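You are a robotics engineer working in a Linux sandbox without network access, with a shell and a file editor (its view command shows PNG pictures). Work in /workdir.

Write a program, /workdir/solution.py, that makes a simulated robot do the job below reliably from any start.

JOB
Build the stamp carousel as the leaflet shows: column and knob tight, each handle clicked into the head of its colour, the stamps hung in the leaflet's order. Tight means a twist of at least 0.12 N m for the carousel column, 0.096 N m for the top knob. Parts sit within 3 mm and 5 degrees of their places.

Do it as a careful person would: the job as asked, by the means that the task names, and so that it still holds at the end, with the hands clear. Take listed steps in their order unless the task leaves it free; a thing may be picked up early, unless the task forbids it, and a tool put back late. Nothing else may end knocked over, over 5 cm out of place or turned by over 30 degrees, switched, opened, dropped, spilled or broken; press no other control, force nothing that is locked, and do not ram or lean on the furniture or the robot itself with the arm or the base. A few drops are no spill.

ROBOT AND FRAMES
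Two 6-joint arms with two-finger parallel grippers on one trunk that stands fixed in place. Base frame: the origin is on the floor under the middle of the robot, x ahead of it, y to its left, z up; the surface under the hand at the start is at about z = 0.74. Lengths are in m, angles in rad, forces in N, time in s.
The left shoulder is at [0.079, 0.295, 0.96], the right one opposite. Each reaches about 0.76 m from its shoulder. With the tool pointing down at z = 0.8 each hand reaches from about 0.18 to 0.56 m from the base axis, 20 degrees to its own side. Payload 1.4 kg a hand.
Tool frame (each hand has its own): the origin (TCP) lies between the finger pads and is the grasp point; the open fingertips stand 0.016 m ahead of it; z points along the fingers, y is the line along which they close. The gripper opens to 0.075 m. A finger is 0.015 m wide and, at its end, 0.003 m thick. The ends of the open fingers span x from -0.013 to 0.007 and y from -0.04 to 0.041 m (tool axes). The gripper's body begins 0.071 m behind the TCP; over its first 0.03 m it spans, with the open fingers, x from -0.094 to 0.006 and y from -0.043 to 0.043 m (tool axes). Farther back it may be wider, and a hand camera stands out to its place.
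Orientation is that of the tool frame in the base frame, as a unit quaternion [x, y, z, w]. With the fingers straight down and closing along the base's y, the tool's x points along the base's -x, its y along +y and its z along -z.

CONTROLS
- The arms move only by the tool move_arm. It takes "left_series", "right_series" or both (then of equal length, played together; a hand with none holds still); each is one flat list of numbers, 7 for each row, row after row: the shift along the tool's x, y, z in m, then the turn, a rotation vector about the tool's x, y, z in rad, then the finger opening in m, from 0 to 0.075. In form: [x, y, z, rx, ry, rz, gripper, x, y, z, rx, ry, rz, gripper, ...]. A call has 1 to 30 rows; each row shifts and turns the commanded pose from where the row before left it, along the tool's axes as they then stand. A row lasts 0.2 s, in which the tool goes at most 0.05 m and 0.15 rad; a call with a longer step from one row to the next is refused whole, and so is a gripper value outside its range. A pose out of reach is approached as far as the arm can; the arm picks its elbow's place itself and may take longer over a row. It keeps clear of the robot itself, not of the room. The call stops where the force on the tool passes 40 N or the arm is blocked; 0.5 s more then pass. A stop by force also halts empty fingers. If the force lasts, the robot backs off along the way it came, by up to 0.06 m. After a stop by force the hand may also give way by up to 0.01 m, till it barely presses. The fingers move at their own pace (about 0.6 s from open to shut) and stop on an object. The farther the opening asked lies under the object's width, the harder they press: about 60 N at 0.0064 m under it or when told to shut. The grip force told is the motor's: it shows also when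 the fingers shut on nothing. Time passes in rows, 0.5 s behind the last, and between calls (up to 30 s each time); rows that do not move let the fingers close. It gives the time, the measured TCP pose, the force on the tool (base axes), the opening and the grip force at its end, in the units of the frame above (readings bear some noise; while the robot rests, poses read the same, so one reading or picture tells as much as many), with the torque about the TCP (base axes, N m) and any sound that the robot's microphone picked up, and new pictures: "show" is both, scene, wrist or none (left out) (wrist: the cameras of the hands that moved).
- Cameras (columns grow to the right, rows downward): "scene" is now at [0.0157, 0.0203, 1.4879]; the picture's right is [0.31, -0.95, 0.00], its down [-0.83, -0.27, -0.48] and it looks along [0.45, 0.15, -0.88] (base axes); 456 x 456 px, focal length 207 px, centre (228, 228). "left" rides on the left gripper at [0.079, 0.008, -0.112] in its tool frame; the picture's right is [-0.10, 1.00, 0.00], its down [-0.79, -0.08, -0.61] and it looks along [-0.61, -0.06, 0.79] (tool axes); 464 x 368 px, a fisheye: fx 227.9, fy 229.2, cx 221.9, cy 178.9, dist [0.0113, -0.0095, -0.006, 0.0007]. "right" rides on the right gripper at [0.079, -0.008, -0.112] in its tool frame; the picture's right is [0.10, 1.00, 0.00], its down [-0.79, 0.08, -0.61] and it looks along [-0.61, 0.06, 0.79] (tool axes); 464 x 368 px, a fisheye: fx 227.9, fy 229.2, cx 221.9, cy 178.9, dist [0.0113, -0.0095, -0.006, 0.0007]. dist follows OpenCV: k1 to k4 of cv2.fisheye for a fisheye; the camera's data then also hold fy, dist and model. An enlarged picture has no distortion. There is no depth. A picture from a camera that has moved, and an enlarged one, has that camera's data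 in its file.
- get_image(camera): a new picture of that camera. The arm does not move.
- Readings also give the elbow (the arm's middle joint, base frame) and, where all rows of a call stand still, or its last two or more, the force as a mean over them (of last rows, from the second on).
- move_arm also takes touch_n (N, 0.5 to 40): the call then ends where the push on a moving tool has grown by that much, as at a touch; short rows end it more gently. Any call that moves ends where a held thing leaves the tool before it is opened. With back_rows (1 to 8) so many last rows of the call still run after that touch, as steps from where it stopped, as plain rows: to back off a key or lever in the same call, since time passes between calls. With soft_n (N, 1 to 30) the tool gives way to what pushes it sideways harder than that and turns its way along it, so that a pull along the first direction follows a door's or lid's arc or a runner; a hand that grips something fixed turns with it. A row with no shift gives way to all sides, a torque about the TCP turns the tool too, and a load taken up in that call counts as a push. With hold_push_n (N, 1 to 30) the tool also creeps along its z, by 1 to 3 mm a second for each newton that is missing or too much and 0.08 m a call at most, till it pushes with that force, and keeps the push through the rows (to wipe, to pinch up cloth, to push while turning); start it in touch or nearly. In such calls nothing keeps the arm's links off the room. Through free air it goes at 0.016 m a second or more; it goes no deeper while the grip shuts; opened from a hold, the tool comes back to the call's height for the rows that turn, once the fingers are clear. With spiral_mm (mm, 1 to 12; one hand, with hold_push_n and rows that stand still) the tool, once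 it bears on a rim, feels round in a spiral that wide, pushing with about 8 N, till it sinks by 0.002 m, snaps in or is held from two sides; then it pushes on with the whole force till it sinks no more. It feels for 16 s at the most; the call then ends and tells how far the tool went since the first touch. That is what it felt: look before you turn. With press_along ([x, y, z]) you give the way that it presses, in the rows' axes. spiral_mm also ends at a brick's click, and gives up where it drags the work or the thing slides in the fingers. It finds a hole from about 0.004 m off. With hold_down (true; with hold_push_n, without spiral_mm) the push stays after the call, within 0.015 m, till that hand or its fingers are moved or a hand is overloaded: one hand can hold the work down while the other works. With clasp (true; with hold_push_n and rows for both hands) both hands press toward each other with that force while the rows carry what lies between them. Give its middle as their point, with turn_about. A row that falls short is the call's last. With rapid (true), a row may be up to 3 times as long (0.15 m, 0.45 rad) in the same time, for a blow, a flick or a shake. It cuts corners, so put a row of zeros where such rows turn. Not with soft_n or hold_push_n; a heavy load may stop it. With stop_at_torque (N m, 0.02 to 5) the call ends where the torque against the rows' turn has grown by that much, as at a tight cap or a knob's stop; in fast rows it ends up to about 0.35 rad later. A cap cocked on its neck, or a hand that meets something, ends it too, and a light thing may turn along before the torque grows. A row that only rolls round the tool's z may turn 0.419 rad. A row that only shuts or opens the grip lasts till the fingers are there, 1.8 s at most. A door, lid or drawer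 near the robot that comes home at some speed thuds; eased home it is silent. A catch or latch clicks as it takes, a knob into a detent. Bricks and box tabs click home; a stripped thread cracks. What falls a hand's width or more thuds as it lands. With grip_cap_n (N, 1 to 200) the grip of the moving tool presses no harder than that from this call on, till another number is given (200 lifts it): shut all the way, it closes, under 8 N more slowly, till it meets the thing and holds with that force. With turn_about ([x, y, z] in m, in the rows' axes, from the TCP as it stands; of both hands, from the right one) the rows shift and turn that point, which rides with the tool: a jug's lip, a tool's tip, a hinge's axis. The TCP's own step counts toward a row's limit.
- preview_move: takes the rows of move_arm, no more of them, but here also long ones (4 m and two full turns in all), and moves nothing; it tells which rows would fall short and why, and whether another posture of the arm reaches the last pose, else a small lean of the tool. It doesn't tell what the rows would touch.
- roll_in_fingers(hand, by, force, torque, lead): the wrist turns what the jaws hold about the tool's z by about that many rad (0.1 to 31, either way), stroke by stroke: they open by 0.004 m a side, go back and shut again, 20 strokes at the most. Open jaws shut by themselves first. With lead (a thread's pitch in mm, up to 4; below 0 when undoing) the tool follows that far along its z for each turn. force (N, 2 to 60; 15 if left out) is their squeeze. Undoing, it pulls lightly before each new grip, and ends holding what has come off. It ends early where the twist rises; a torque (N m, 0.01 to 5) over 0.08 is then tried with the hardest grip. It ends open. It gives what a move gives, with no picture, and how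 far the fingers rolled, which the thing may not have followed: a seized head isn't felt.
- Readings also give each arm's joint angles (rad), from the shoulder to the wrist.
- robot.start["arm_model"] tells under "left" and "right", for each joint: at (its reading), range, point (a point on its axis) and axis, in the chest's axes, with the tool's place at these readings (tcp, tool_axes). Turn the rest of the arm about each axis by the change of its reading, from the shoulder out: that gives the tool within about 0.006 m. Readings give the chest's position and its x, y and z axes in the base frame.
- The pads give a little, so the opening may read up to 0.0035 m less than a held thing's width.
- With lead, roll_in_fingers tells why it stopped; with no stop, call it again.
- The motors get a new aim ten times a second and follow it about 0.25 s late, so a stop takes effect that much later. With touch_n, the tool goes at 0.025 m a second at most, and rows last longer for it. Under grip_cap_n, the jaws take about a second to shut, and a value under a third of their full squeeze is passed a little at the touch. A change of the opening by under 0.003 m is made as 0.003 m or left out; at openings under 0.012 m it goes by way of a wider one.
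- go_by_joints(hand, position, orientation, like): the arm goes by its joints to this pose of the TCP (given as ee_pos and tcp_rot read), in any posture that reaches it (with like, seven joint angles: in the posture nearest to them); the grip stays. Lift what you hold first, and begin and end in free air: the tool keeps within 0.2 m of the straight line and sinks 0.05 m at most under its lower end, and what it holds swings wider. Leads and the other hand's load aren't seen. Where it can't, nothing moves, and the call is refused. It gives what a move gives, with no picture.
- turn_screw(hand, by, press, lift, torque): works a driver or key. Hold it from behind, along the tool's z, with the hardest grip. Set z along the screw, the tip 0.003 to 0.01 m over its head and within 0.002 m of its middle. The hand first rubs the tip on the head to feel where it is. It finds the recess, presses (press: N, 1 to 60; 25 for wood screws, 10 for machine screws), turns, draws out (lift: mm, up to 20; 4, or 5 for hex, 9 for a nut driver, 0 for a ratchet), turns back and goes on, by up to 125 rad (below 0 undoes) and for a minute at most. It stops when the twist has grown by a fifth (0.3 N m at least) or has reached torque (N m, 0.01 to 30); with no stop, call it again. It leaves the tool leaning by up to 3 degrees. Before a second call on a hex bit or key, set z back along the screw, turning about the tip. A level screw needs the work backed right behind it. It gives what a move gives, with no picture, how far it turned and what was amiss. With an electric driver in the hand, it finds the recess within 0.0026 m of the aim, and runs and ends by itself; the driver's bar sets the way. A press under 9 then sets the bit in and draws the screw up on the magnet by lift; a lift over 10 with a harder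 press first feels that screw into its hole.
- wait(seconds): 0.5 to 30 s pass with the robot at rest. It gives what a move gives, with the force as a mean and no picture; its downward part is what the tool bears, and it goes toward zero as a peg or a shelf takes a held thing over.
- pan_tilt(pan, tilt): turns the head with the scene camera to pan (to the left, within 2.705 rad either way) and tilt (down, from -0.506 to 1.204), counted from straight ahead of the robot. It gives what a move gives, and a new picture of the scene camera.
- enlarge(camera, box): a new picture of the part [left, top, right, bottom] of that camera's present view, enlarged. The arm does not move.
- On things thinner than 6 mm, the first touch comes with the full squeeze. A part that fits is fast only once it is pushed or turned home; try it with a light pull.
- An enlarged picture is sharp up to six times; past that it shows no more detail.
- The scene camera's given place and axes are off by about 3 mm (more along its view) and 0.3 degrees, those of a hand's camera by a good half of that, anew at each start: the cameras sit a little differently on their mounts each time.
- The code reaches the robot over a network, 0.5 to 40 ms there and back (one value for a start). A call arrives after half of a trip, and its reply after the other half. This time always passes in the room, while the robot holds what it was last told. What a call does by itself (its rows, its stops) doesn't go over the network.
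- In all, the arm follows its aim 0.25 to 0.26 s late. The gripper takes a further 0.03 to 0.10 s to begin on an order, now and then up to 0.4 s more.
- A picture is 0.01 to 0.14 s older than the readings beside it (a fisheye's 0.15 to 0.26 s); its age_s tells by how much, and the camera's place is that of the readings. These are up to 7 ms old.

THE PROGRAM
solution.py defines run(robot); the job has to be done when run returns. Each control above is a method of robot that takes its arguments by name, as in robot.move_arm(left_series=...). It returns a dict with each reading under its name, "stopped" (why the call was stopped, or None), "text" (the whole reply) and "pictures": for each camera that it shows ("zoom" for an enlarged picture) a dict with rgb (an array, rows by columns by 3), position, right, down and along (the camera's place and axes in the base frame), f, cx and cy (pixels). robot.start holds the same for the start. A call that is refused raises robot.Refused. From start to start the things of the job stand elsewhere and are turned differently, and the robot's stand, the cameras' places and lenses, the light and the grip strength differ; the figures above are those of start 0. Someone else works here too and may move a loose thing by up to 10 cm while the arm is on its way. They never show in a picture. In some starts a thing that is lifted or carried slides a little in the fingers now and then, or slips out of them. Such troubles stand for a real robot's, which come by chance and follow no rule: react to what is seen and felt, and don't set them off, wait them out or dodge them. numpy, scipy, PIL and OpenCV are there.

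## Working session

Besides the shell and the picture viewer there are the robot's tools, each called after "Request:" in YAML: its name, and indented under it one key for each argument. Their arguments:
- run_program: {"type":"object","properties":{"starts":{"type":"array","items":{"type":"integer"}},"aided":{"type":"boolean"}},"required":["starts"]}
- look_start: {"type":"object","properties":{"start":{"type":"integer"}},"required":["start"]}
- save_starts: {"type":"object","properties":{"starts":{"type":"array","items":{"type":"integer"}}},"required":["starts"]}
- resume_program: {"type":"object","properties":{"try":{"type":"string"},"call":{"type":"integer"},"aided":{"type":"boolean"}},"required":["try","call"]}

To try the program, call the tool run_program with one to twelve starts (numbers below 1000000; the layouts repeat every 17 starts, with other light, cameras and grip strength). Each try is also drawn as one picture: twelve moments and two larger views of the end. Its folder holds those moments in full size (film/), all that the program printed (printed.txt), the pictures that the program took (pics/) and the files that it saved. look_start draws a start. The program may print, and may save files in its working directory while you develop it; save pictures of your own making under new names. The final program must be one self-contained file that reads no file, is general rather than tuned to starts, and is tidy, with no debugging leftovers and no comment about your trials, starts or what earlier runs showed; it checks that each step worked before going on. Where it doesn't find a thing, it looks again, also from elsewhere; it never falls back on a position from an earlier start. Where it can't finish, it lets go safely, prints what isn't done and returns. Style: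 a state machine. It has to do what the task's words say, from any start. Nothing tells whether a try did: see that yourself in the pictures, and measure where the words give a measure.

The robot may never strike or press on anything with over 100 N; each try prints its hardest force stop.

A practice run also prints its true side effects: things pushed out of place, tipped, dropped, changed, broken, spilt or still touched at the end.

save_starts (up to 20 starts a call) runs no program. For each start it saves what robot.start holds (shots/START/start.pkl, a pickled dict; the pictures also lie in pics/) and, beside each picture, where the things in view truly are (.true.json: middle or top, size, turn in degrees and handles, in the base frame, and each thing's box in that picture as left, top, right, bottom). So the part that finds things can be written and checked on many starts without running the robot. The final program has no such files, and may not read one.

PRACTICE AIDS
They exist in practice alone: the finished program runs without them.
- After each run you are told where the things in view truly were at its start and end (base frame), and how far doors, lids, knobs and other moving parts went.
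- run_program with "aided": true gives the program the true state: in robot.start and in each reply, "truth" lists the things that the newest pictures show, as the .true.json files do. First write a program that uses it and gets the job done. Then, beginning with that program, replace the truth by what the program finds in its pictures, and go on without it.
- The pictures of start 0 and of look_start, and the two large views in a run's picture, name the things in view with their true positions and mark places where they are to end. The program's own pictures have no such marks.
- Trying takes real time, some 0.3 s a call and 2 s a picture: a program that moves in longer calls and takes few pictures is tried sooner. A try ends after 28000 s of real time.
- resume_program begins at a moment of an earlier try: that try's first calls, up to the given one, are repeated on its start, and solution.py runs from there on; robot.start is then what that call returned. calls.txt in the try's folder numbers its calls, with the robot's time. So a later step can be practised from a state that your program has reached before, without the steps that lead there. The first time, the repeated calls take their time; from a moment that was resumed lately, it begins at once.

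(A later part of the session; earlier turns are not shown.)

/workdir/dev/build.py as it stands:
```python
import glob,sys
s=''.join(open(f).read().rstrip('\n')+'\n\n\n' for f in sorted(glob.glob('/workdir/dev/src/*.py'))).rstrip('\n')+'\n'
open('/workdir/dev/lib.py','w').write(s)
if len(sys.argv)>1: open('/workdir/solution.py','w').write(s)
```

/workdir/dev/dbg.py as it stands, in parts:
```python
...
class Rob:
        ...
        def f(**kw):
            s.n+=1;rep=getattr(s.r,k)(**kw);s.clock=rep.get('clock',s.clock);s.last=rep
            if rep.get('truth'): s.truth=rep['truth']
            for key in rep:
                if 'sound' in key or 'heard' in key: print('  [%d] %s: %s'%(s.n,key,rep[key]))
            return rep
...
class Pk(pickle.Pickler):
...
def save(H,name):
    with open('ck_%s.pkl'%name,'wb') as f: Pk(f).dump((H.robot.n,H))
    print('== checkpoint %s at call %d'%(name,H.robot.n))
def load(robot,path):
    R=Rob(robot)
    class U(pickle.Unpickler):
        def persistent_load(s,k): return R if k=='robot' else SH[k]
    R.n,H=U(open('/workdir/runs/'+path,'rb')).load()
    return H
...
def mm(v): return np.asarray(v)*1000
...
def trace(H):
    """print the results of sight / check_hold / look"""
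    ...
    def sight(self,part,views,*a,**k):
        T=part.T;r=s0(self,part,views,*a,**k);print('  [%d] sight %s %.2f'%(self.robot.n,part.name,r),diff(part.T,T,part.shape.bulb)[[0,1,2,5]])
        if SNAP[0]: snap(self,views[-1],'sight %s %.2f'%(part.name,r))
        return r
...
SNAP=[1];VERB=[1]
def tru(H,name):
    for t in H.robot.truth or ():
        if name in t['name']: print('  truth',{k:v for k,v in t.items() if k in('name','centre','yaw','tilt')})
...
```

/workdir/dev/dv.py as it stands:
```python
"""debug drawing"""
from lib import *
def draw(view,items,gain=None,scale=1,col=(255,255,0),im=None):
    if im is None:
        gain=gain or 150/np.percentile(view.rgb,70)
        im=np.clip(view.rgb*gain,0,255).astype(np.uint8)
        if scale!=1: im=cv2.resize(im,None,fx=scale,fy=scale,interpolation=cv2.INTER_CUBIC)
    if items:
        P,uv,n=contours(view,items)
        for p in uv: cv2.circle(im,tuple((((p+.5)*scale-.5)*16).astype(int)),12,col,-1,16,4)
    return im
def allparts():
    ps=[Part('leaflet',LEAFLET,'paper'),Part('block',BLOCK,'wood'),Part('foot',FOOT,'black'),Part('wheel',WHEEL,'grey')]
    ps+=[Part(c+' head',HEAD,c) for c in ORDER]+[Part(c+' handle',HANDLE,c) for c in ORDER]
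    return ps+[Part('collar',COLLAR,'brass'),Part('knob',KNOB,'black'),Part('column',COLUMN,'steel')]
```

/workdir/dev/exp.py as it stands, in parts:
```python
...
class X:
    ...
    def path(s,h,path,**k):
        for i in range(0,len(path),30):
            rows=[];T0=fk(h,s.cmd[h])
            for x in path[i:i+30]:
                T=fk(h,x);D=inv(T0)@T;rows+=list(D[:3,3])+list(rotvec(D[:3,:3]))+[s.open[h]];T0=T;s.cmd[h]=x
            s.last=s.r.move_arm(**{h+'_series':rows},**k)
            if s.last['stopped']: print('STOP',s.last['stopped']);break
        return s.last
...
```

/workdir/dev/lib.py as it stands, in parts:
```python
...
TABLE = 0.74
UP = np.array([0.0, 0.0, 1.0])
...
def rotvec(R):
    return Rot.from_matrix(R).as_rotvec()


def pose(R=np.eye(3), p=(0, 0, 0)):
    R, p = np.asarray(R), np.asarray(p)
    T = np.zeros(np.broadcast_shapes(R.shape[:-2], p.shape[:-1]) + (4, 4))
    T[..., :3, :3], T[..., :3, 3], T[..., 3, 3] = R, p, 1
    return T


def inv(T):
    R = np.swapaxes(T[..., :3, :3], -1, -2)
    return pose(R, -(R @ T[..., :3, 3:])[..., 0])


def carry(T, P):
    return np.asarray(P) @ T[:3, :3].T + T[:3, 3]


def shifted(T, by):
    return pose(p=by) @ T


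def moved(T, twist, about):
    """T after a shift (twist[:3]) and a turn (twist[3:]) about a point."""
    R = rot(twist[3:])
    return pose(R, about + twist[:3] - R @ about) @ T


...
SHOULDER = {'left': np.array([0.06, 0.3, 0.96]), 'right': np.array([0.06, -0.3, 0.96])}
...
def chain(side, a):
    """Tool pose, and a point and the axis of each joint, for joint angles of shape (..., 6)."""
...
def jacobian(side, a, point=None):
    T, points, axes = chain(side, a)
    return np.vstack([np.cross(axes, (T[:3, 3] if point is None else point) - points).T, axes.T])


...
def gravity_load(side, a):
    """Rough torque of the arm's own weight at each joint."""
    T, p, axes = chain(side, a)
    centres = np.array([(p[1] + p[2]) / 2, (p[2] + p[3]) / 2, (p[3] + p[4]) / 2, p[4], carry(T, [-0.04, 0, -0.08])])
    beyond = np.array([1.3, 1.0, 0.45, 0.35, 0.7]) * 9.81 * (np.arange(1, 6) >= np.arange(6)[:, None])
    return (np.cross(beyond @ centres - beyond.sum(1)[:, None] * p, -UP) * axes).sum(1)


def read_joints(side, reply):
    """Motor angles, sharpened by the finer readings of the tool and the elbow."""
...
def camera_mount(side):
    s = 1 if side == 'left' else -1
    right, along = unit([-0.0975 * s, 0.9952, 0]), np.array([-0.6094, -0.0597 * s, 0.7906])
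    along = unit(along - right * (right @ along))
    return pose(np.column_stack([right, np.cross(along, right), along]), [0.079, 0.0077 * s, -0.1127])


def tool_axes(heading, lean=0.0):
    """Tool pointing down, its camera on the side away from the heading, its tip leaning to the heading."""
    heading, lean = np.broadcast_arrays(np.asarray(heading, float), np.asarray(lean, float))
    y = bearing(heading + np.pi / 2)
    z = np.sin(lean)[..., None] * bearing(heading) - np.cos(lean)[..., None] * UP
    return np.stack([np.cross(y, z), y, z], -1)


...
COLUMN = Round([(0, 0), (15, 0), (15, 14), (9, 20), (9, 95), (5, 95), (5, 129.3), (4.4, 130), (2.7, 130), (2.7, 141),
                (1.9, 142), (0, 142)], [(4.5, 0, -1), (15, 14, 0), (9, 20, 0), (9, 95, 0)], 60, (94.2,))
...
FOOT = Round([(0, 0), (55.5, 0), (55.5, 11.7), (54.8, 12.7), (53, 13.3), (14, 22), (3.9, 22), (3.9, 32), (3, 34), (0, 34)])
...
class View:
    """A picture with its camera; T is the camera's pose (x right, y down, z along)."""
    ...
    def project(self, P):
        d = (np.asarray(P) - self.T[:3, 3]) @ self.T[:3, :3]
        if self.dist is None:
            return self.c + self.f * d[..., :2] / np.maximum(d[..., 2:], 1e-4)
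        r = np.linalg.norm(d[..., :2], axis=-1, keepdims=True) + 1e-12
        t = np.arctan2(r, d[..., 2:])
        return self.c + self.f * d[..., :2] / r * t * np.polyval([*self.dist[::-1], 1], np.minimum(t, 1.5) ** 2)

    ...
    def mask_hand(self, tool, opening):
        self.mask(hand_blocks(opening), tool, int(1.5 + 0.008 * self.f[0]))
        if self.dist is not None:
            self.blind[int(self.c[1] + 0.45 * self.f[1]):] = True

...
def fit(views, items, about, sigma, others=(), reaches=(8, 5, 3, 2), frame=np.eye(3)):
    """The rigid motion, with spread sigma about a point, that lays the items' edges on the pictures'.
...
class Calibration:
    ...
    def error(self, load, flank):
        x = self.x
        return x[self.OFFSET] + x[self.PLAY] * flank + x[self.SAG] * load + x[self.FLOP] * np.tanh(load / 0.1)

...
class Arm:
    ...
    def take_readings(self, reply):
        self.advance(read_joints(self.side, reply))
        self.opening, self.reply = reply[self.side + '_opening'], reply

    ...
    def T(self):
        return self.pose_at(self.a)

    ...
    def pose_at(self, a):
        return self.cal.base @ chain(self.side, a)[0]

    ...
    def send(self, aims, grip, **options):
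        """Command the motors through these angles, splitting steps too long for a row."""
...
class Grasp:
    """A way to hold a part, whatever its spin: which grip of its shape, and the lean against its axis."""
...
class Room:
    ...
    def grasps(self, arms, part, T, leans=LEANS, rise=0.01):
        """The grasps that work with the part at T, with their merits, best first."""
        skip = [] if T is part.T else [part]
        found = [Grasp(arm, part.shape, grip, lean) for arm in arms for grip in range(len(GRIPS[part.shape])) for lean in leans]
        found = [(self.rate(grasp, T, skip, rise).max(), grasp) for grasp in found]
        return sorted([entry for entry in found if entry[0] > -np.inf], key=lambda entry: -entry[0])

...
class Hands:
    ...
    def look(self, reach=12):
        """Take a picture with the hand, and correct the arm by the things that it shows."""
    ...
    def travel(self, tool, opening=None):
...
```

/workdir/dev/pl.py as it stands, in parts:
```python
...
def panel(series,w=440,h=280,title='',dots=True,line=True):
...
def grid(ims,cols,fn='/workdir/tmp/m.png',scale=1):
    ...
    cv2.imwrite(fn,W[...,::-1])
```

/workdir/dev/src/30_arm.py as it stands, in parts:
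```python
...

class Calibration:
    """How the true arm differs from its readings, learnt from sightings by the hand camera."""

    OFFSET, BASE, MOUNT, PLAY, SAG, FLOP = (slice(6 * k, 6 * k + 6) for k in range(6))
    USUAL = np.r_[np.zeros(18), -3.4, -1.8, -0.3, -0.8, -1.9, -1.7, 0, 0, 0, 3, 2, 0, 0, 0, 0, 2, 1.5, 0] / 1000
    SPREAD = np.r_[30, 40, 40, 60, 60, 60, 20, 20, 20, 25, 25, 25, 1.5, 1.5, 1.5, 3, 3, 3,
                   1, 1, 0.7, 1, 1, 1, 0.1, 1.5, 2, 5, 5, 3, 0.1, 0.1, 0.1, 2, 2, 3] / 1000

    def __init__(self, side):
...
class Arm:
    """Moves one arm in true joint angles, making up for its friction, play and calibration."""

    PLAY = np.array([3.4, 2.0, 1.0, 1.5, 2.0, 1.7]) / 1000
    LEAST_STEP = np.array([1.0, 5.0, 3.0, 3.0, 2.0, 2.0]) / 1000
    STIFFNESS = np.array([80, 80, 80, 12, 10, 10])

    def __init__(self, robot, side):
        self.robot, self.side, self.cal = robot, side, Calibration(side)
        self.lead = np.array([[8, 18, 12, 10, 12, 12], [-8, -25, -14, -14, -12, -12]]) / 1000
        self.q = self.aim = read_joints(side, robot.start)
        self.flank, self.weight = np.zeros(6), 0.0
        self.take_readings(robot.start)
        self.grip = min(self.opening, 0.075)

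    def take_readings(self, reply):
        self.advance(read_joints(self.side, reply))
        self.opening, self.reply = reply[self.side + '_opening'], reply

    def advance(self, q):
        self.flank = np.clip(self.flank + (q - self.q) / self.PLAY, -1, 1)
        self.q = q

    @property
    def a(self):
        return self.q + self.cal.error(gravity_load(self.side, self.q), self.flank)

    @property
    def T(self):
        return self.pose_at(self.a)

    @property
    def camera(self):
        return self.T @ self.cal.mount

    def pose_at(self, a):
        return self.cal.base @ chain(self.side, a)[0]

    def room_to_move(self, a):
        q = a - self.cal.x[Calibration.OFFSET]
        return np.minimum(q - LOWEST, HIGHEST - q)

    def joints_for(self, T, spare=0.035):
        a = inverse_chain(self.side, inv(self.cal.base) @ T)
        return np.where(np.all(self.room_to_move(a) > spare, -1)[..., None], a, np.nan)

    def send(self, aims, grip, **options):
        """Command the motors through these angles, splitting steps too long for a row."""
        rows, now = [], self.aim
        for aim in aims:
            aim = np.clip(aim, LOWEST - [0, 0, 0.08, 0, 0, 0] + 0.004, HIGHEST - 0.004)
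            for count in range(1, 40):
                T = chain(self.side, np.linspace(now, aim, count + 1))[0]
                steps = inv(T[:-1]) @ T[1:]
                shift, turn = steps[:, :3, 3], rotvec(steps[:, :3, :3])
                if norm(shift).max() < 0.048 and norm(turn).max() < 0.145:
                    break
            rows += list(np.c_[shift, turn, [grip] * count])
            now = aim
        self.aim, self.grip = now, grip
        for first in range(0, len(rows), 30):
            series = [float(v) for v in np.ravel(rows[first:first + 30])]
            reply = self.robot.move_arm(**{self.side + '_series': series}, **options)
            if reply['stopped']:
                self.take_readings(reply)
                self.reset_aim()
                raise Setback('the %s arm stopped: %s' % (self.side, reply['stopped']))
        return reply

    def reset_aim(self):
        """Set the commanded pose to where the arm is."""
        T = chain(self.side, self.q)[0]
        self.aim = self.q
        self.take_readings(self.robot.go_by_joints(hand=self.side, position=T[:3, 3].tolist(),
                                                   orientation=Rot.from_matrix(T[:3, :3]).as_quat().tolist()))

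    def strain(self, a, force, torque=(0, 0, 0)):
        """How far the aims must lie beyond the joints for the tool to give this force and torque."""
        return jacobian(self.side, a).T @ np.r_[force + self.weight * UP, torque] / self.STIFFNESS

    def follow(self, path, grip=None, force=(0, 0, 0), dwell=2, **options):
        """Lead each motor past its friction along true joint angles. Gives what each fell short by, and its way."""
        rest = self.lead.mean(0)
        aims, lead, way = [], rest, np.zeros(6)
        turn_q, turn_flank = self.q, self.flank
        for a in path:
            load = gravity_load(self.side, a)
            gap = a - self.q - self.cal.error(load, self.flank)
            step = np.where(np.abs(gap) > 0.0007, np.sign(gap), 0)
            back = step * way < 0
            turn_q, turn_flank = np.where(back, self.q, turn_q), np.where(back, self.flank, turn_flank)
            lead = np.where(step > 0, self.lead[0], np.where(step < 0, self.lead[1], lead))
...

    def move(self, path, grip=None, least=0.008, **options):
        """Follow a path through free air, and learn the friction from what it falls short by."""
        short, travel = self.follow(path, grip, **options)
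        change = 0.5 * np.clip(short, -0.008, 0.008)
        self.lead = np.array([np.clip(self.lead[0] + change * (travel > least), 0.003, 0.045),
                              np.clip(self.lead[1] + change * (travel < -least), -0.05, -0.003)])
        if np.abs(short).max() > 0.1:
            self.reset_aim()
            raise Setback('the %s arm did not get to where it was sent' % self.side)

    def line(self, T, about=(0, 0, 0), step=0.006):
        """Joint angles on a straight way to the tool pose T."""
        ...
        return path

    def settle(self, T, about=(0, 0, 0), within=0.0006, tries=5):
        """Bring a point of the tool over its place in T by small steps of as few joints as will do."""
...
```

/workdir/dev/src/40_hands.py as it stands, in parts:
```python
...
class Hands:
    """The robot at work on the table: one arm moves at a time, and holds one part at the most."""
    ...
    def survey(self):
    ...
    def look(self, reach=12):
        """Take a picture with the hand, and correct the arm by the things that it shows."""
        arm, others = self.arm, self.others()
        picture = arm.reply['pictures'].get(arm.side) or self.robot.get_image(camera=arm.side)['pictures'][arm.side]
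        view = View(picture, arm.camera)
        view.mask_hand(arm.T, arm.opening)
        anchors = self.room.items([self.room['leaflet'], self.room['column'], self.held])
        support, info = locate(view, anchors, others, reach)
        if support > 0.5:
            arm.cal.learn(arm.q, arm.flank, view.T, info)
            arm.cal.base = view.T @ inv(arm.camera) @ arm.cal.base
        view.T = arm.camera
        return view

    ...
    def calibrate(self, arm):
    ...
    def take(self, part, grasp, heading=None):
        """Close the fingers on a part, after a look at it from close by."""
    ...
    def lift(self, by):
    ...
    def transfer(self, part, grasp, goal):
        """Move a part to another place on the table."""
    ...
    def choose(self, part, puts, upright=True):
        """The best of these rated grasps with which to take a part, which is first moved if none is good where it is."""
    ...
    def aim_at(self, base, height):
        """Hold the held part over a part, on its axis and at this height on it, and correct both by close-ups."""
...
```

Request:
resume_program:
  try: "018_start0"
  call: 52

```text
start 0: the program ran to its end; ended at 231 s after 35 calls; force stops 0; side effects: sc column is still touched; picture: runs/021_start0/film.png
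truly, at the start (base frame, m): carousel foot middle [0.418, 0.264, 0.757], turned -169.0 degrees; stamp wheel middle [0.442, 0.45, 0.752], turned -17.0 degrees; brass collar middle [0.395, 0.112, 0.745], turned -8.0 degrees; stamp head middle [0.341, 0.029, 0.752], turned -74.0 degrees; stamp head middle [0.315, 0.183, 0.752], turned 6.0 degrees; stamp head middle [0.288, 0.089, 0.752], turned 155.0 degrees; stamp head middle [0.631, -0.178, 0.752], turned -127.0 degrees; stamp head middle [0.644, -0.008, 0.752], turned -115.0 degrees; stamp head middle [0.336, -0.175, 0.752], turned 66.0 degrees; carousel column middle [0.5, 0.063, 0.751], turned 134.0 degrees; top knob middle [0.551, 0.052, 0.754], turned 13.0 degrees; stamp handle middle [0.468, 0.13, 0.752], turned 138.0 degrees; stamp handle middle [0.3, -0.073, 0.752], turned 83.0 degrees; stamp handle middle [0.544, 0.262, 0.752], turned -136.0 degrees; stamp handle middle [0.374, -0.074, 0.752], turned 45.0 degrees; stamp handle middle [0.542, 0.159, 0.752], turned -82.0 degrees
truly, at the end (base frame, m): carousel foot middle [0.418, 0.264, 0.757], turned -169.0 degrees; stamp wheel middle [0.442, 0.45, 0.752], turned -17.0 degrees; brass collar middle [0.395, 0.112, 0.745], turned -8.0 degrees; stamp head middle [0.341, 0.029, 0.752], turned -74.0 degrees; stamp head middle [0.315, 0.183, 0.752], turned 6.0 degrees; stamp head middle [0.288, 0.089, 0.752], turned 155.0 degrees; stamp head middle [0.631, -0.178, 0.752], turned -127.0 degrees; stamp head middle [0.644, -0.008, 0.752], turned -115.0 degrees; stamp head middle [0.336, -0.175, 0.752], turned 66.0 degrees; carousel column middle [0.417, 0.266, 0.862], turned 99.0 degrees; top knob middle [0.551, 0.052, 0.754], turned 13.0 degrees; stamp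 handle middle [0.468, 0.13, 0.752], turned 138.0 degrees; stamp handle middle [0.3, -0.073, 0.752], turned 83.0 degrees; stamp handle middle [0.544, 0.262, 0.752], turned -136.0 degrees; stamp handle middle [0.374, -0.074, 0.752], turned 45.0 degrees; stamp handle middle [0.542, 0.159, 0.752], turned -82.0 degrees
 -1.  1. -1. -1.] [  4.7   7.4  10.7 -20.9  10.8  -0.6]
now dq [0. 0. 0. 0. 0. 0.] fl [ 0.3  1.   0.5  1.   1.  -1. ] da [  9.8   8.4 -13.2  10.1  -3.2  -3.5] miss [0.4 3.  0.1]
up dq [  2.2  -8.4 -28.9  42.5  -0.8   0.1] fl [ 0.9 -1.  -1.   1.   0.6 -0.9] da [ 6.7 -1.1  2.2 -2.8 -0.7 -2.7] miss [0.5 2.9 0. ]
J1  15 dq [15.7 -0.3  0.3  1.1  0.7  1. ] fl [ 1.  -1.  -0.7  1.   0.9 -0.4] da [  7.5   9.7 -13.6   9.1  -3.3  -5.6] miss [0.9 2.7 0.1]
J1  -3 dq [12.4 -0.  -1.   4.4  1.3 -0.3] fl [ 0.  -0.9 -1.   1.   1.  -1. ] da [ 8.1  1.7 -2.1 -2.  -1.2 -1.9] miss [1.4 2.6 0. ]
J1  -3 dq [ 7.9 -0.1 -2.   7.5  0.4 -0. ] fl [-1.  -0.9 -1.   1.   0.5 -0.9] da [  6.6   8.4 -11.9   5.9  -1.5  -2.3] miss [1.5 1.4 0. ]
J1  -3 dq [ 1.8 -1.  -2.4  9.8  1.6 -0.1] fl [-1.  -1.  -1.   1.   1.  -0.9] da [  8.8   8.8 -12.4   6.7  -2.4  -2. ] miss [1.4 2.  0.1]
J1  -3 dq [-4.4 -0.2 -3.9 11.6  1.4  1.1] fl [-1.  -0.6 -1.   1.   0.9 -0.2] da [  9.2   9.4 -13.2   6.7  -3.3  -4. ] miss [ 1.6  1.9 -0. ]
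J1  -3 dq [-9.2 -2.5 -3.  10.8  1.7  0.4] fl [-1.  -1.  -0.1  0.5  1.  -0.6] da [ 6.5  6.8 -9.6  5.6 -2.2 -2.7] miss [0.9 1.3 0. ]
J1   3 dq [-8.7 -2.7 -3.9 11.5  1.8  1.1] fl [-0.8 -1.  -1.   0.9  1.  -0.2] da [ 5.5  6.2 -8.5  5.7 -1.9 -2.4] miss [0.6 1.1 0.1]
J1   3 dq [-6.2 -2.6 -4.4 13.6  1.5  0.9] fl [-0.1 -1.  -1.   1.   0.8 -0.3] da [ 3.2  5.5 -8.   3.4 -1.8 -2.6] miss [1.2 0.7 0.1]
J1   3 dq [-5.4 -3.  -4.6 14.2  1.5  0.5] fl [ 0.1 -1.  -1.   1.   0.8 -0.5] da [  4.4   7.7 -11.2   5.8  -2.1  -2.9] miss [1.4 1.2 0.2]
J1   3 dq [-5.2 -3.1 -6.2 16.3  1.8  1.4] fl [ 0.2 -1.  -1.   1.   1.  -0.1] da [ 4.4  6.8 -9.6  5.3 -2.4 -4. ] miss [1.1 1.2 0.1]
J5  15 dq [-6.4 -3.1 -6.5 16.4 18.4  1. ] fl [-0.2 -1.  -1.   1.   1.  -0.2] da [  7.5   9.8 -13.3   7.2  -2.6  -5.3] miss [ 1.4  2.1 -0.1]
J5  -4 dq [-7.3 -3.3 -8.  18.1 14.1  0.6] fl [-0.4 -1.  -1.   1.  -1.  -0.5] da [  6.4  10.5 -13.6   6.4  -2.2  -2.2] miss [ 1.6  1.3 -0.3]
J5  -4 dq [-6.9 -3.3 -8.3 17.9  8.8  0.4] fl [-0.3 -1.  -1.   0.9 -1.  -0.6] da [  6.6  10.5 -14.3   7.1  -1.7  -3.1] miss [ 1.7  1.5 -0.1]
J5  -4 dq [-7.1 -3.4 -9.2 18.2  4.2  0.5] fl [-0.4 -1.  -1.   1.  -1.  -0.5] da [  8.3   9.9 -13.2   7.1  -3.2  -4.8] miss [ 1.4  1.8 -0.1]
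J5   4 dq [ -8.8  -3.7 -10.4  19.8   7.4   1.1] fl [-0.9 -1.  -1.   1.   0.6 -0.2] da [  7.4   8.3 -10.9   4.6  -1.6  -2.6] miss [ 1.6  1.7 -0.1]
J5   4 dq [ -9.5  -4.5 -11.   21.4  11.2   0.5] fl [-1.  -1.  -1.   1.   1.  -0.5] da [ 7.1  3.5 -4.1 -0.5 -1.6 -0.9] miss [ 1.3  1.5 -0.1]
```

```bash
cd /workdir; cat > solution.py <<'EOF'
import sys; sys.path.insert(0,'/workdir/dev')
from dbg import *
def run(robot):
    H=load(robot,'018_start0/ck_cal.pkl');R=H.room;A=L=H.arm=H.arms[0];F=R['foot'];rb=H.robot;log=[]
    H.travel(pose(tool_axes(-.1,0),F.T[:3,3]+(.012,0,.08)),.075);v=H.look();H.sight(F,[v])
    uv=v.project(F.place);box=[float(x) for x in (*(uv-60),*(uv+60))]
    def meas(j,tag):
        pic=rb.enlarge(camera='left',box=box)['pictures']['zoom']
        raw=L.pose_at(L.q+L.cal.error(gravity_load('left',L.q),np.zeros(6)))
        log.append(dict(j=j,tag=tag,q=L.q.copy(),aim=L.aim.copy(),pic=pic,raw=raw,cam=raw@L.cal.mount,F=F.T,mount=L.cal.mount,ee=L.reply['left_ee_pos']))
    try:
      for j in (0,4,3,2,1):
        base=L.q+L.lead.mean(0);big=L.lead[0,j]-L.lead[:,j].mean()+.012
        seq=np.r_[np.linspace(0,1,4),np.linspace(1,-1,11)[1:],np.linspace(-1,1,11)[1:],0]*big
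        for d in seq:
            aim=base.copy();aim[j]+=d
            L.take_readings(L.send([aim,aim],.075));meas(j,'loop')
    finally: pickle.dump(log,open('log.pkl','wb'))
EOF
```

```text
(no output)
```

Request:
resume_program:
  try: "018_start0"
  call: 25

```text
start 0: the program ran to its end; ended at 223 s after 251 calls; force stops 0; side effects: none; picture: runs/022_start0/film.png
truly, at the start (base frame, m): carousel foot middle [0.418, 0.264, 0.757], turned -169.0 degrees; stamp wheel middle [0.442, 0.45, 0.752], turned -17.0 degrees; brass collar middle [0.395, 0.112, 0.745], turned -8.0 degrees; stamp head middle [0.341, 0.029, 0.752], turned -74.0 degrees; stamp head middle [0.315, 0.183, 0.752], turned 6.0 degrees; stamp head middle [0.288, 0.089, 0.752], turned 155.0 degrees; stamp head middle [0.631, -0.178, 0.752], turned -127.0 degrees; stamp head middle [0.644, -0.008, 0.752], turned -115.0 degrees; stamp head middle [0.336, -0.175, 0.752], turned 66.0 degrees; carousel column middle [0.5, 0.063, 0.751], turned 134.0 degrees; top knob middle [0.551, 0.052, 0.754], turned 13.0 degrees; stamp handle middle [0.468, 0.13, 0.752], turned 138.0 degrees; stamp handle middle [0.3, -0.073, 0.752], turned 83.0 degrees; stamp handle middle [0.544, 0.262, 0.752], turned -136.0 degrees; stamp handle middle [0.374, -0.074, 0.752], turned 45.0 degrees; stamp handle middle [0.542, 0.159, 0.752], turned -82.0 degrees
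truly, at the end (base frame, m): carousel foot middle [0.418, 0.264, 0.757], turned -169.0 degrees; stamp wheel middle [0.442, 0.45, 0.752], turned -17.0 degrees; brass collar middle [0.395, 0.112, 0.745], turned -8.0 degrees; stamp head middle [0.341, 0.029, 0.752], turned -74.0 degrees; stamp head middle [0.315, 0.183, 0.752], turned 6.0 degrees; stamp head middle [0.288, 0.089, 0.752], turned 155.0 degrees; stamp head middle [0.631, -0.178, 0.752], turned -127.0 degrees; stamp head middle [0.644, -0.008, 0.752], turned -115.0 degrees; stamp head middle [0.336, -0.175, 0.752], turned 66.0 degrees; carousel column middle [0.5, 0.063, 0.751], turned 134.0 degrees; top knob middle [0.551, 0.052, 0.754], turned 13.0 degrees; stamp handle middle [0.468, 0.13, 0.752], turned 138.0 degrees; stamp handle middle [0.3, -0.073, 0.752], turned 83.0 degrees; stamp handle middle [0.544, 0.262, 0.752], turned -136.0 degrees; stamp handle middle [0.374, -0.074, 0.752], turned 45.0 degrees; stamp handle middle [0.542, 0.159, 0.752], turned -82.0 degrees
```

```bash
cd /workdir/dev; cat > t2.py <<'EOF'
from lib import *; from pl import *
import pickle,glob
L=pickle.load(open(sorted(glob.glob('/workdir/runs/*_start0/log.pkl'))[-1],'rb'))
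ims=[]
for j in (0,4,3,2,1):
    R=[r for r in L if r['j']==j];E=[]
    for r in R:
        v=View(r['pic'],r['cam']);v.mask_hand(r['raw'],.075);T=r['F']
        M,sup,_=fit([v],[(FOOT,T)],T[:3,3],[.01,.01,1e-5,1e-4,1e-4,1e-4],(),(14,8,4,2,2))
        P=T[:3,3]+.02*UP;uv=v.project(carry(M,P));J=jacobian('left',r['q'],P)[:3,j]
        g=(v.project(P-1e-3*J)-v.project(P));E.append((uv-v.project(P))@g/(g@g))
    q=np.array([r['q'][j] for r in R])*1000;a=np.array([r['aim'][j] for r in R])*1000;E=np.array(E);q0=q[0]
    ims+=[panel([(a-q0,q-q0),(a-q0,q-q0+E)],title='J%d read(red) true(green) vs aim'%(j+1),w=520,h=250),panel([(a-q,E)],title='true-read vs aim-read',w=520,h=250),panel([(q-q0,E)],title='true-read vs read',w=520,h=250)]
grid(ims,3)
EOF
python3 t2.py
```

```text
(no output)
```

View /workdir/tmp/m.png

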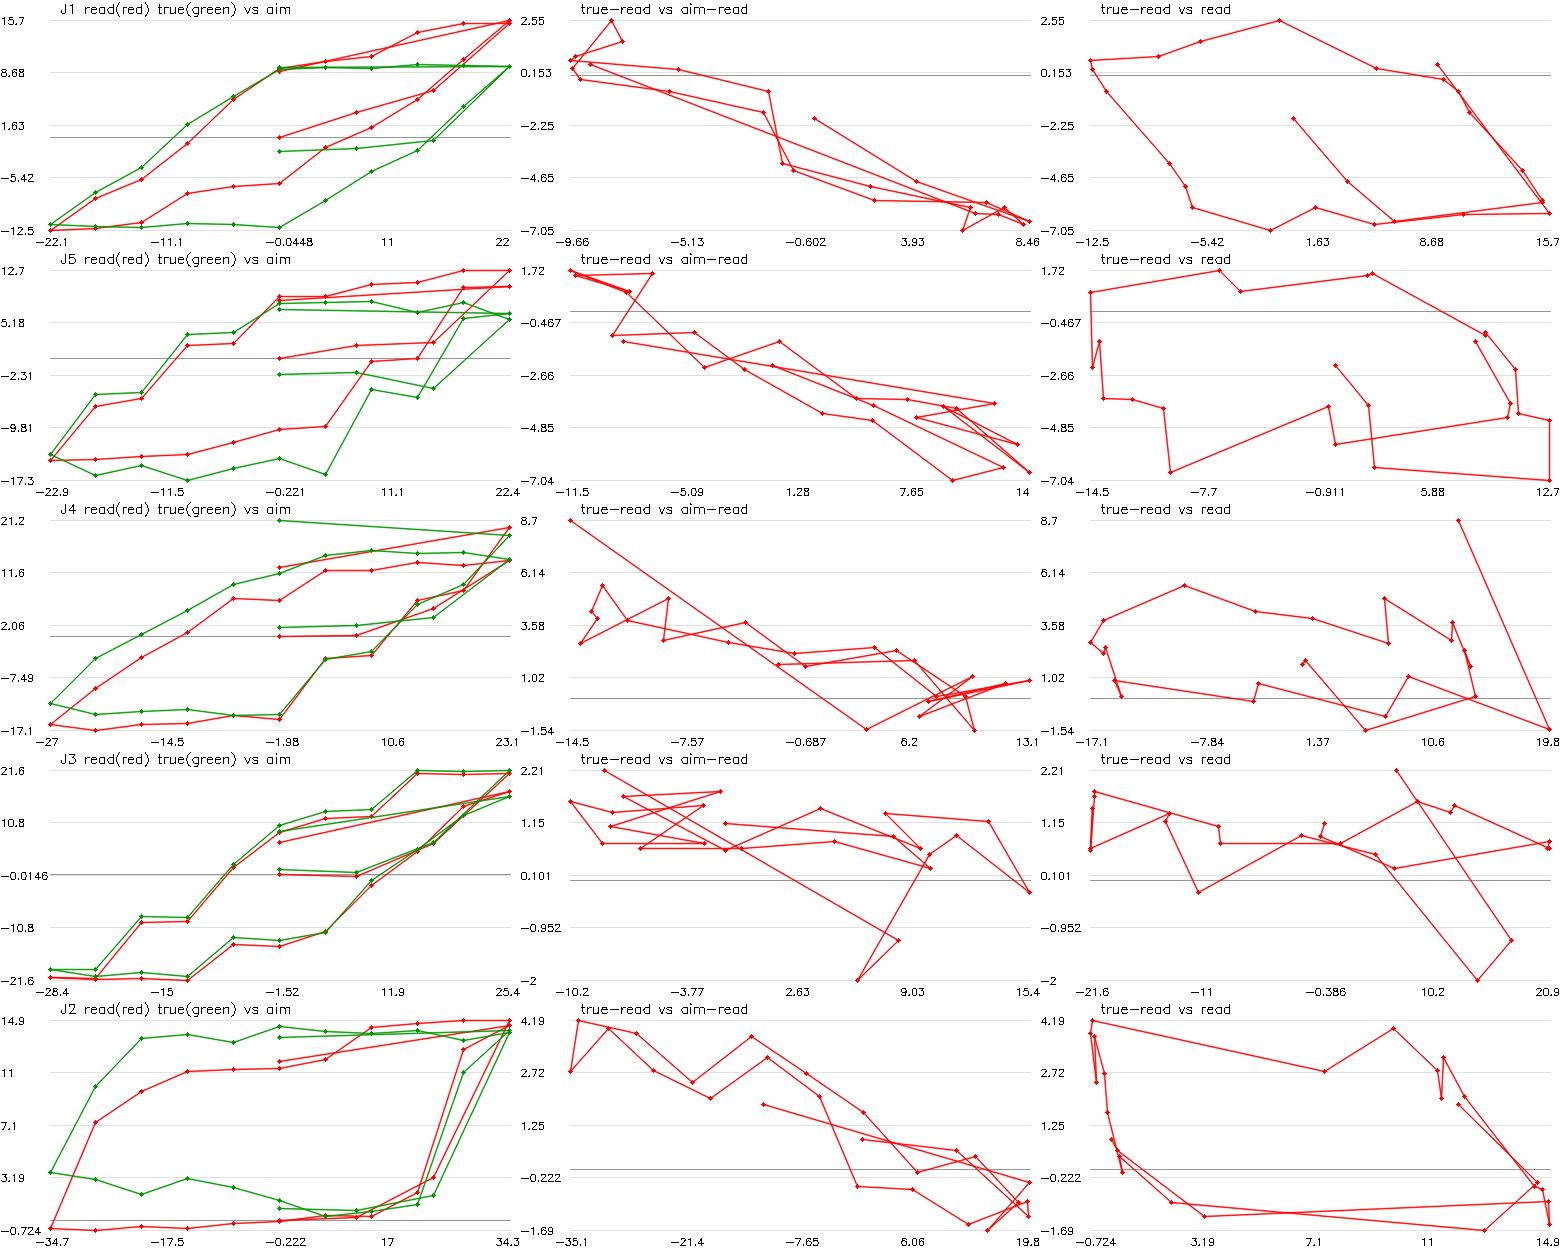

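```bash
cd /workdir/dev
python3 - <<'EOF'
s=open('src/30_arm.py').read()
a=s.index('class Calibration');b=s.index('    def pose_at')
s=s[:a]+'''STIFFNESS = np.array([80, 80, 80, 12, 10, 10])


class Calibration:
    """How the true arm differs from its readings, learnt from sightings by the hand camera.

    A joint has an offset, sags under the arm's weight, gives under its motor's pull (the aim less the reading),
    and has play."""

    BASE, MOUNT, OFFSET, SAG, GIVE, PLAY = (slice(6 * k, 6 * k + 6) for k in range(6))
    USUAL = np.r_[np.zeros(18), 0, 0, 0, 3, 2, 0, -250, -90, -40, -150, -180, -150, 1.5, 0, 0, 1.5, 1.2, 1] / 1000
    SPREAD = np.r_[20, 20, 20, 25, 25, 25, 1.5, 1.5, 1.5, 3, 3, 3, 30, 40, 40, 60, 60, 60,
                   0.1, 1.5, 2, 5, 5, 3, 70, 40, 30, 60, 60, 60, 0.5, 0.1, 0.1, 1.5, 1.5, 1.5] / 1000

    def __init__(self, side):
        self.side, self.sightings = side, []
        self.use(self.USUAL.copy())

    def use(self, x):
        self.x = x
        self.base = moved(np.eye(4), x[self.BASE], SHOULDER[self.side])
        self.mount = camera_mount(self.side) @ moved(np.eye(4), x[self.MOUNT], np.zeros(3))

    def causes(self, q, pull):
        load = gravity_load(self.side, q)
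        return np.array([np.ones(6), load, pull, np.tanh((load / STIFFNESS - pull) / [0.0015, 1, 1, 0.005, 0.005, 0.005])])

    def error(self, causes):
        return (self.x[12:].reshape(4, 6) * causes).sum(0)

    def learn(self, q, pull, camera, info):
        floor = np.diag(np.repeat([0.0004, 0.0015], 3) ** 2)
        info = np.linalg.inv(np.linalg.inv(info + np.eye(6)) + floor)
        self.sightings = self.sightings[:10] + self.sightings[10:][-30:] + [(q, self.causes(q, pull), camera, info)]
        for _ in range(4 if len(self.sightings) < 10 else 1):
            H = np.diag(self.SPREAD ** -2.0)
            b = H @ (self.USUAL - self.x)
            for q, causes, camera, info in self.sightings:
                a = q + self.error(causes)
                own = chain(self.side, a)[0] @ self.mount
                T = self.base @ own
                Jq = np.kron(np.eye(2), self.base[:3, :3]) @ jacobian(self.side, a, own[:3, 3])
                Jb = np.eye(6)
                Jb[:3, 3:] = np.cross(np.eye(3), T[:3, 3] - SHOULDER[self.side]).T
                J = np.hstack([Jb, np.kron(np.eye(2), T[:3, :3]), *(Jq * cause for cause in causes)])
                miss = np.r_[camera[:3, 3] - T[:3, 3], rotvec(camera[:3, :3] @ T[:3, :3].T)]
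                W = info / (1 + miss @ info @ miss / 30)
                H, b = H + J.T @ W @ J, b + J.T @ W @ miss
            self.use(self.x + np.linalg.solve(H, b))


class Arm:
    """Moves one arm in true joint angles (a), making up for its friction and its calibration."""

    LEAST_STEP = np.array([1.0, 7.0, 4.0, 3.0, 3.0, 2.0]) / 1000
    RESTING_PULL = np.array([0.5, 0, 0, 0, 0.3, 0.3])

    def __init__(self, robot, side):
        self.robot, self.side, self.cal = robot, side, Calibration(side)
        self.lead = np.array([[11.5, 20, 12, 11, 14, 14], [-11.5, -27, -13, -14, -14, -14]]) / 1000
        self.take_readings(robot.start)
        self.aim, self.grip, self.weight = self.q, min(self.opening, 0.075), 0.0

    def take_readings(self, reply):
        self.q, self.opening, self.reply = read_joints(self.side, reply), reply[self.side + '_opening'], reply

    @property
    def a(self):
        return self.q + self.cal.error(self.cal.causes(self.q, self.aim - self.q))

    @property
    def T(self):
        return self.pose_at(self.a)

    @property
    def camera(self):
        return self.T @ self.cal.mount

'''+s[b:]
a=s.index('    def strain');b=s.index('    def move(')
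s=s[:a]+'''    def aim_for(self, a, force):
        """The aims that hold these true angles, friction apart, while the tool gives a force."""
        pull = jacobian(self.side, a)[:3].T @ (force + self.weight * UP) / STIFFNESS
        return a + pull - self.cal.error(self.cal.causes(a - self.cal.x[Calibration.OFFSET], pull))

    def follow(self, path, grip=None, force=(0, 0, 0), dwell=2, **options):
        """Lead each motor past its friction along true joint angles. Gives what each fell short by, and its last run."""
        rest = self.lead.mean(0) + self.RESTING_PULL * np.ptp(self.lead, axis=0) / 2
        aims, lead, now, run = [], rest, self.a, np.zeros(6)
        for a in path:
            step = np.where(np.abs(a - now) > 0.0007, a - now, 0)
            lead = np.where(step > 0, self.lead[0], np.where(step < 0, self.lead[1], lead))
            now, run = now + step, np.where(step * run < 0, 0, run) + step
            aims.append(self.aim_for(now, force) + lead)
        aims += [aims[-1]] * dwell + [aims[-1] - lead + rest]
        self.take_readings(self.send(aims, self.grip if grip is None else grip, **options))
        return now - self.a, run

'''+s[b:]
s=s.replace("short, travel = self.follow","short, run = self.follow").replace("(travel > least)","(run > least)").replace("(travel < -least)","(run < -least)")
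open('src/30_arm.py','w').write(s)
s=open('src/40_hands.py').read()
s=s.replace("arm.cal.learn(arm.q, arm.flank,","arm.cal.learn(arm.q, arm.aim - arm.q,")
open('src/40_hands.py','w').write(s)
EOF
python3 build.py
cat > ../solution.py <<'EOF'
import sys; sys.path.insert(0,'/workdir/dev')
from dbg import *
def run(robot):
    H=Hands(Rob(robot));t=time.time();H.survey();trace(H);SNAP[0]=0;VERB[0]=0
    for A in H.arms[::-1]: H.calibrate(A);print(mm(A.lead).ravel(),mm(A.cal.x[18:]))
    save(H,'cal');R=H.room;L=H.arms[0];t=time.time();VERB[0]=1;rb=H.robot
    p=R['column'];top=Grasp(L,COLUMN,0,0);goal=pose(p=(.337,.354,TABLE));F=R['foot']
    puts=R.grasps([L],p,goal,np.radians([-60,-55,-50,-45,-40,45,50,55,60,65]))
    H.transfer(p,H.choose(p,puts,False),goal);save(H,'stood')
    def band(tag):
        a=L.a;out=[]
        for s in (1,-1,1,-1):
            l=L.lead.copy();sh,run=L.follow(np.linspace(L.a,a+s*np.array([1,-1,-1,1,1,1])*.015,4)[1:]);out.append(sh+np.where(run>0,l[0],l[1]))
        print(tag,'mid',mm(np.mean(out,0)),'half',mm(np.abs(out[0]+out[2]-out[1]-out[3])/4),'per N',mm(jacobian('left',a)[2]/STIFFNESS))
    H.travel(pose(tool_axes(0,0),(.34,.35,.93)));band('empty')
    H.take(p,top);H.lift(.03);H.travel(pose(tool_axes(0,0),(.34,.35,.93)));band('column');save(H,'up')
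    L.weight=2.5;band('2.5')
    tool=H.aim_at(F,.037);tip=H.hold[:3,3];save(H,'aimed')
    def st(tag): print(tag,mm(carry(inv(F.T),(L.T@H.hold)[:3,3])),mm((L.T@H.hold)[:2,2]),rb.n)
    st('aimed');H.look();st('looked');L.settle(tool,tip,.0004);st('again')
    for k in range(4):
        z=carry(L.T,tip)[2]-carry(tool,tip)[2]
        sh,tr=L.follow(L.line(shifted(tool,(z-.003)*UP),tip,.002));st('down');print('     ',mm(tr),mm(sh))
        z=carry(L.T,tip)[2]-carry(tool,tip)[2]
        L.settle(shifted(tool,z*UP),tip,.0005,3);st('   settled')
    L.follow([L.a],force=-5*UP);st('pushed');tru(H,'column');H.look();st('looked');save(H,'in')
EOF
```

```text
(no output)
```

Request:
run_program:
  starts: [0]
  aided: true

```text
start 0: the program ran to its end; ended at 233 s after 93 calls; force stops 0; side effects: sc column is still touched; picture: runs/023_start0/film.png
truly, at the start (base frame, m): carousel foot middle [0.418, 0.264, 0.757], turned -169.0 degrees; stamp wheel middle [0.442, 0.45, 0.752], turned -17.0 degrees; brass collar middle [0.395, 0.112, 0.745], turned -8.0 degrees; stamp head middle [0.341, 0.029, 0.752], turned -74.0 degrees; stamp head middle [0.315, 0.183, 0.752], turned 6.0 degrees; stamp head middle [0.288, 0.089, 0.752], turned 155.0 degrees; stamp head middle [0.631, -0.178, 0.752], turned -127.0 degrees; stamp head middle [0.644, -0.008, 0.752], turned -115.0 degrees; stamp head middle [0.336, -0.175, 0.752], turned 66.0 degrees; carousel column middle [0.5, 0.063, 0.751], turned 134.0 degrees; top knob middle [0.551, 0.052, 0.754], turned 13.0 degrees; stamp handle middle [0.468, 0.13, 0.752], turned 138.0 degrees; stamp handle middle [0.3, -0.073, 0.752], turned 83.0 degrees; stamp handle middle [0.544, 0.262, 0.752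], turned -136.0 degrees; stamp handle middle [0.374, -0.074, 0.752], turned 45.0 degrees; stamp handle middle [0.542, 0.159, 0.752], turned -82.0 degrees
truly, at the end (base frame, m): carousel foot middle [0.418, 0.264, 0.757], turned -169.0 degrees; stamp wheel middle [0.442, 0.45, 0.752], turned -17.0 degrees; brass collar middle [0.395, 0.112, 0.745], turned -8.0 degrees; stamp head middle [0.341, 0.029, 0.752], turned -74.0 degrees; stamp head middle [0.315, 0.183, 0.752], turned 6.0 degrees; stamp head middle [0.288, 0.089, 0.752], turned 155.0 degrees; stamp head middle [0.631, -0.178, 0.752], turned -127.0 degrees; stamp head middle [0.644, -0.008, 0.752], turned -115.0 degrees; stamp head middle [0.336, -0.175, 0.752], turned 66.0 degrees; carousel column middle [0.417, 0.264, 0.846], turned 97.0 degrees; top knob middle [0.551, 0.052, 0.754], turned 13.0 degrees; stamp handle middle [0.468, 0.13, 0.752], turned 138.0 degrees; stamp handle middle [0.3, -0.073, 0.752], turned 83.0 degrees; stamp handle middle [0.544, 0.262, 0.752], turned -136.0 degrees; stamp handle middle [0.374, -0.074, 0.752], turned 45.0 degrees; stamp handle middle [0.542, 0.159, 0.752], turned -82.0 degrees
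[  7.8  21.7   7.4  14.   10.4  11.6  -6.2 -20.8 -19.6 -10.8 -14.5 -14.2] [   0.     1.6    0.8    2.9    4.9   -0.  -217.5  -86.7  -40.1 -141.9 -177.5 -153.     1.2    0.     0.     1.5    1.9    1.1]
[ 12.7  18.1  13.1  11.7  15.   12.5 -10.9 -23.6 -13.  -13.2 -12.5 -11.7] [   0.     1.1   -0.     4.6    2.3    0.  -257.4  -88.3  -48.1 -126.8 -170.  -137.5    1.5    0.     0.     1.5    1.5   -0. ]
== checkpoint cal at call 25
  [26] locate 0.93 [ 0.1  0.3  0.7 -2.4 -0.7 -2.2]
  [26] sight column 0.69 [ -0.9  -1.1  -0.  -14.8]
  [36] locate 0.87 [ 0.8 -2.3  1.7 -1.2 -3.  -0.9]
  [36] hold 0.78 [0.6 0.2 0.9 0.3 2.  0.4]
  [39] locate 0.88 [-0.8 -0.4 -0.6  3.5 -3.6 -0.4]
  [39] sight column 0.82 [-0.4 -0.6  0.  -0. ]
== checkpoint stood at call 39
empty mid [ 1.1 -1.2 -1.9 -2.6 -1.3 -1.8] half [ 9.4 18.2 14.4 11.5  9.9  9.4] per N [ 0.  -3.2 -2.5  4.   0.8 -0. ]
  [45] locate 0.87 [ 0.3  1.5  0.2 -3.3 -1.7 -1.4]
  [45] sight column 0.83 [-0.3  1.1 -0.  -0. ]
column mid [ 3.6 -9.1 -0.2  0.8  0.5 -3.2] half [10.3 20.8 12.8 11.2 11.8  8.8] per N [ 0.  -3.2 -2.5  4.1  0.6  0. ]
== checkpoint up at call 58
2.5 mid [  3.9   1.2   5.4 -12.8  -1.3  -4.2] half [ 9.4 21.1 13.3 10.8 13.  11.3] per N [ 0.  -3.2 -2.4  4.3  0.4  0.1]
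  [63] locate 0.88 [ 0.7  0.5  0.  -1.1  2.7 -1.8]
  [64] hold 0.86 [-0.8  0.5 -0.9  0.8 -1.2  0. ]
  [64] sight foot 1.00 [ 0.2  0.1  0.  -0. ]
== checkpoint aimed at call 70
aimed [ 1.1  2.2 37.2] [-3.  -9.4] 70
  [71] locate 0.88 [-0.9 -0.1  0.2 -1.8 -0.4  3. ]
looked [ 0.4  2.  37.5] [-3.6 -8.1] 71
again [ 0.4 -0.2 37.7] [-2.4  6. ] 76
down [ 2.7 -0.  37.7] [-10.5  -1.4] 77
      [-3.2  6.1  3.5 -6.7  5.7  4.7] [ 0.8  6.5  3.8 -0.1 -2.4 -1.4]
   settled [ 1.9 -0.3 37.8] [-8.2 -1.1] 80
down [ 1.6 -1.3 37.8] [-7.  5.] 81
      [  0.    6.4   3.8  -2.2  -2.  -13.2] [ 0.2  6.9  3.  -2.4  4.2  2.7]
   settled [-0.7 -0.9 38.2] [0.7 4.7] 84
down [ 2.4  0.3 37.6] [-9.7 -1.7] 85
      [ 0.   5.7  3.5 -9.5  4.8  3.1] [ 0.6  6.   1.9  1.6 -2.8 -2.5]
   settled [ 0.2 -0.1 38.3] [-3.4 -3. ] 87
down [ 0.4 -1.7 35.8] [-5.2  7.8] 88
      [  1.    6.4   3.   -6.4  -3.3 -12.5] [-0.4  5.9 -6.   6.1  7.2  1.2]
   settled [-4.9  0.4 36.7] [10.9 -1.4] 91
pushed [-1.2  0.5 36.1] [-1.3  0.3] 92
  truth {'name': 'carousel column', 'centre': [0.417, 0.264, 0.846], 'yaw': 97.0, 'tilt': 0}
  [93] locate 0.89 [ 0.6  0.1 -0.3  2.   0.9 -2.8]
looked [-0.7  0.8 35.7] [-0.5 -1.8] 93
== checkpoint in at call 93
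```

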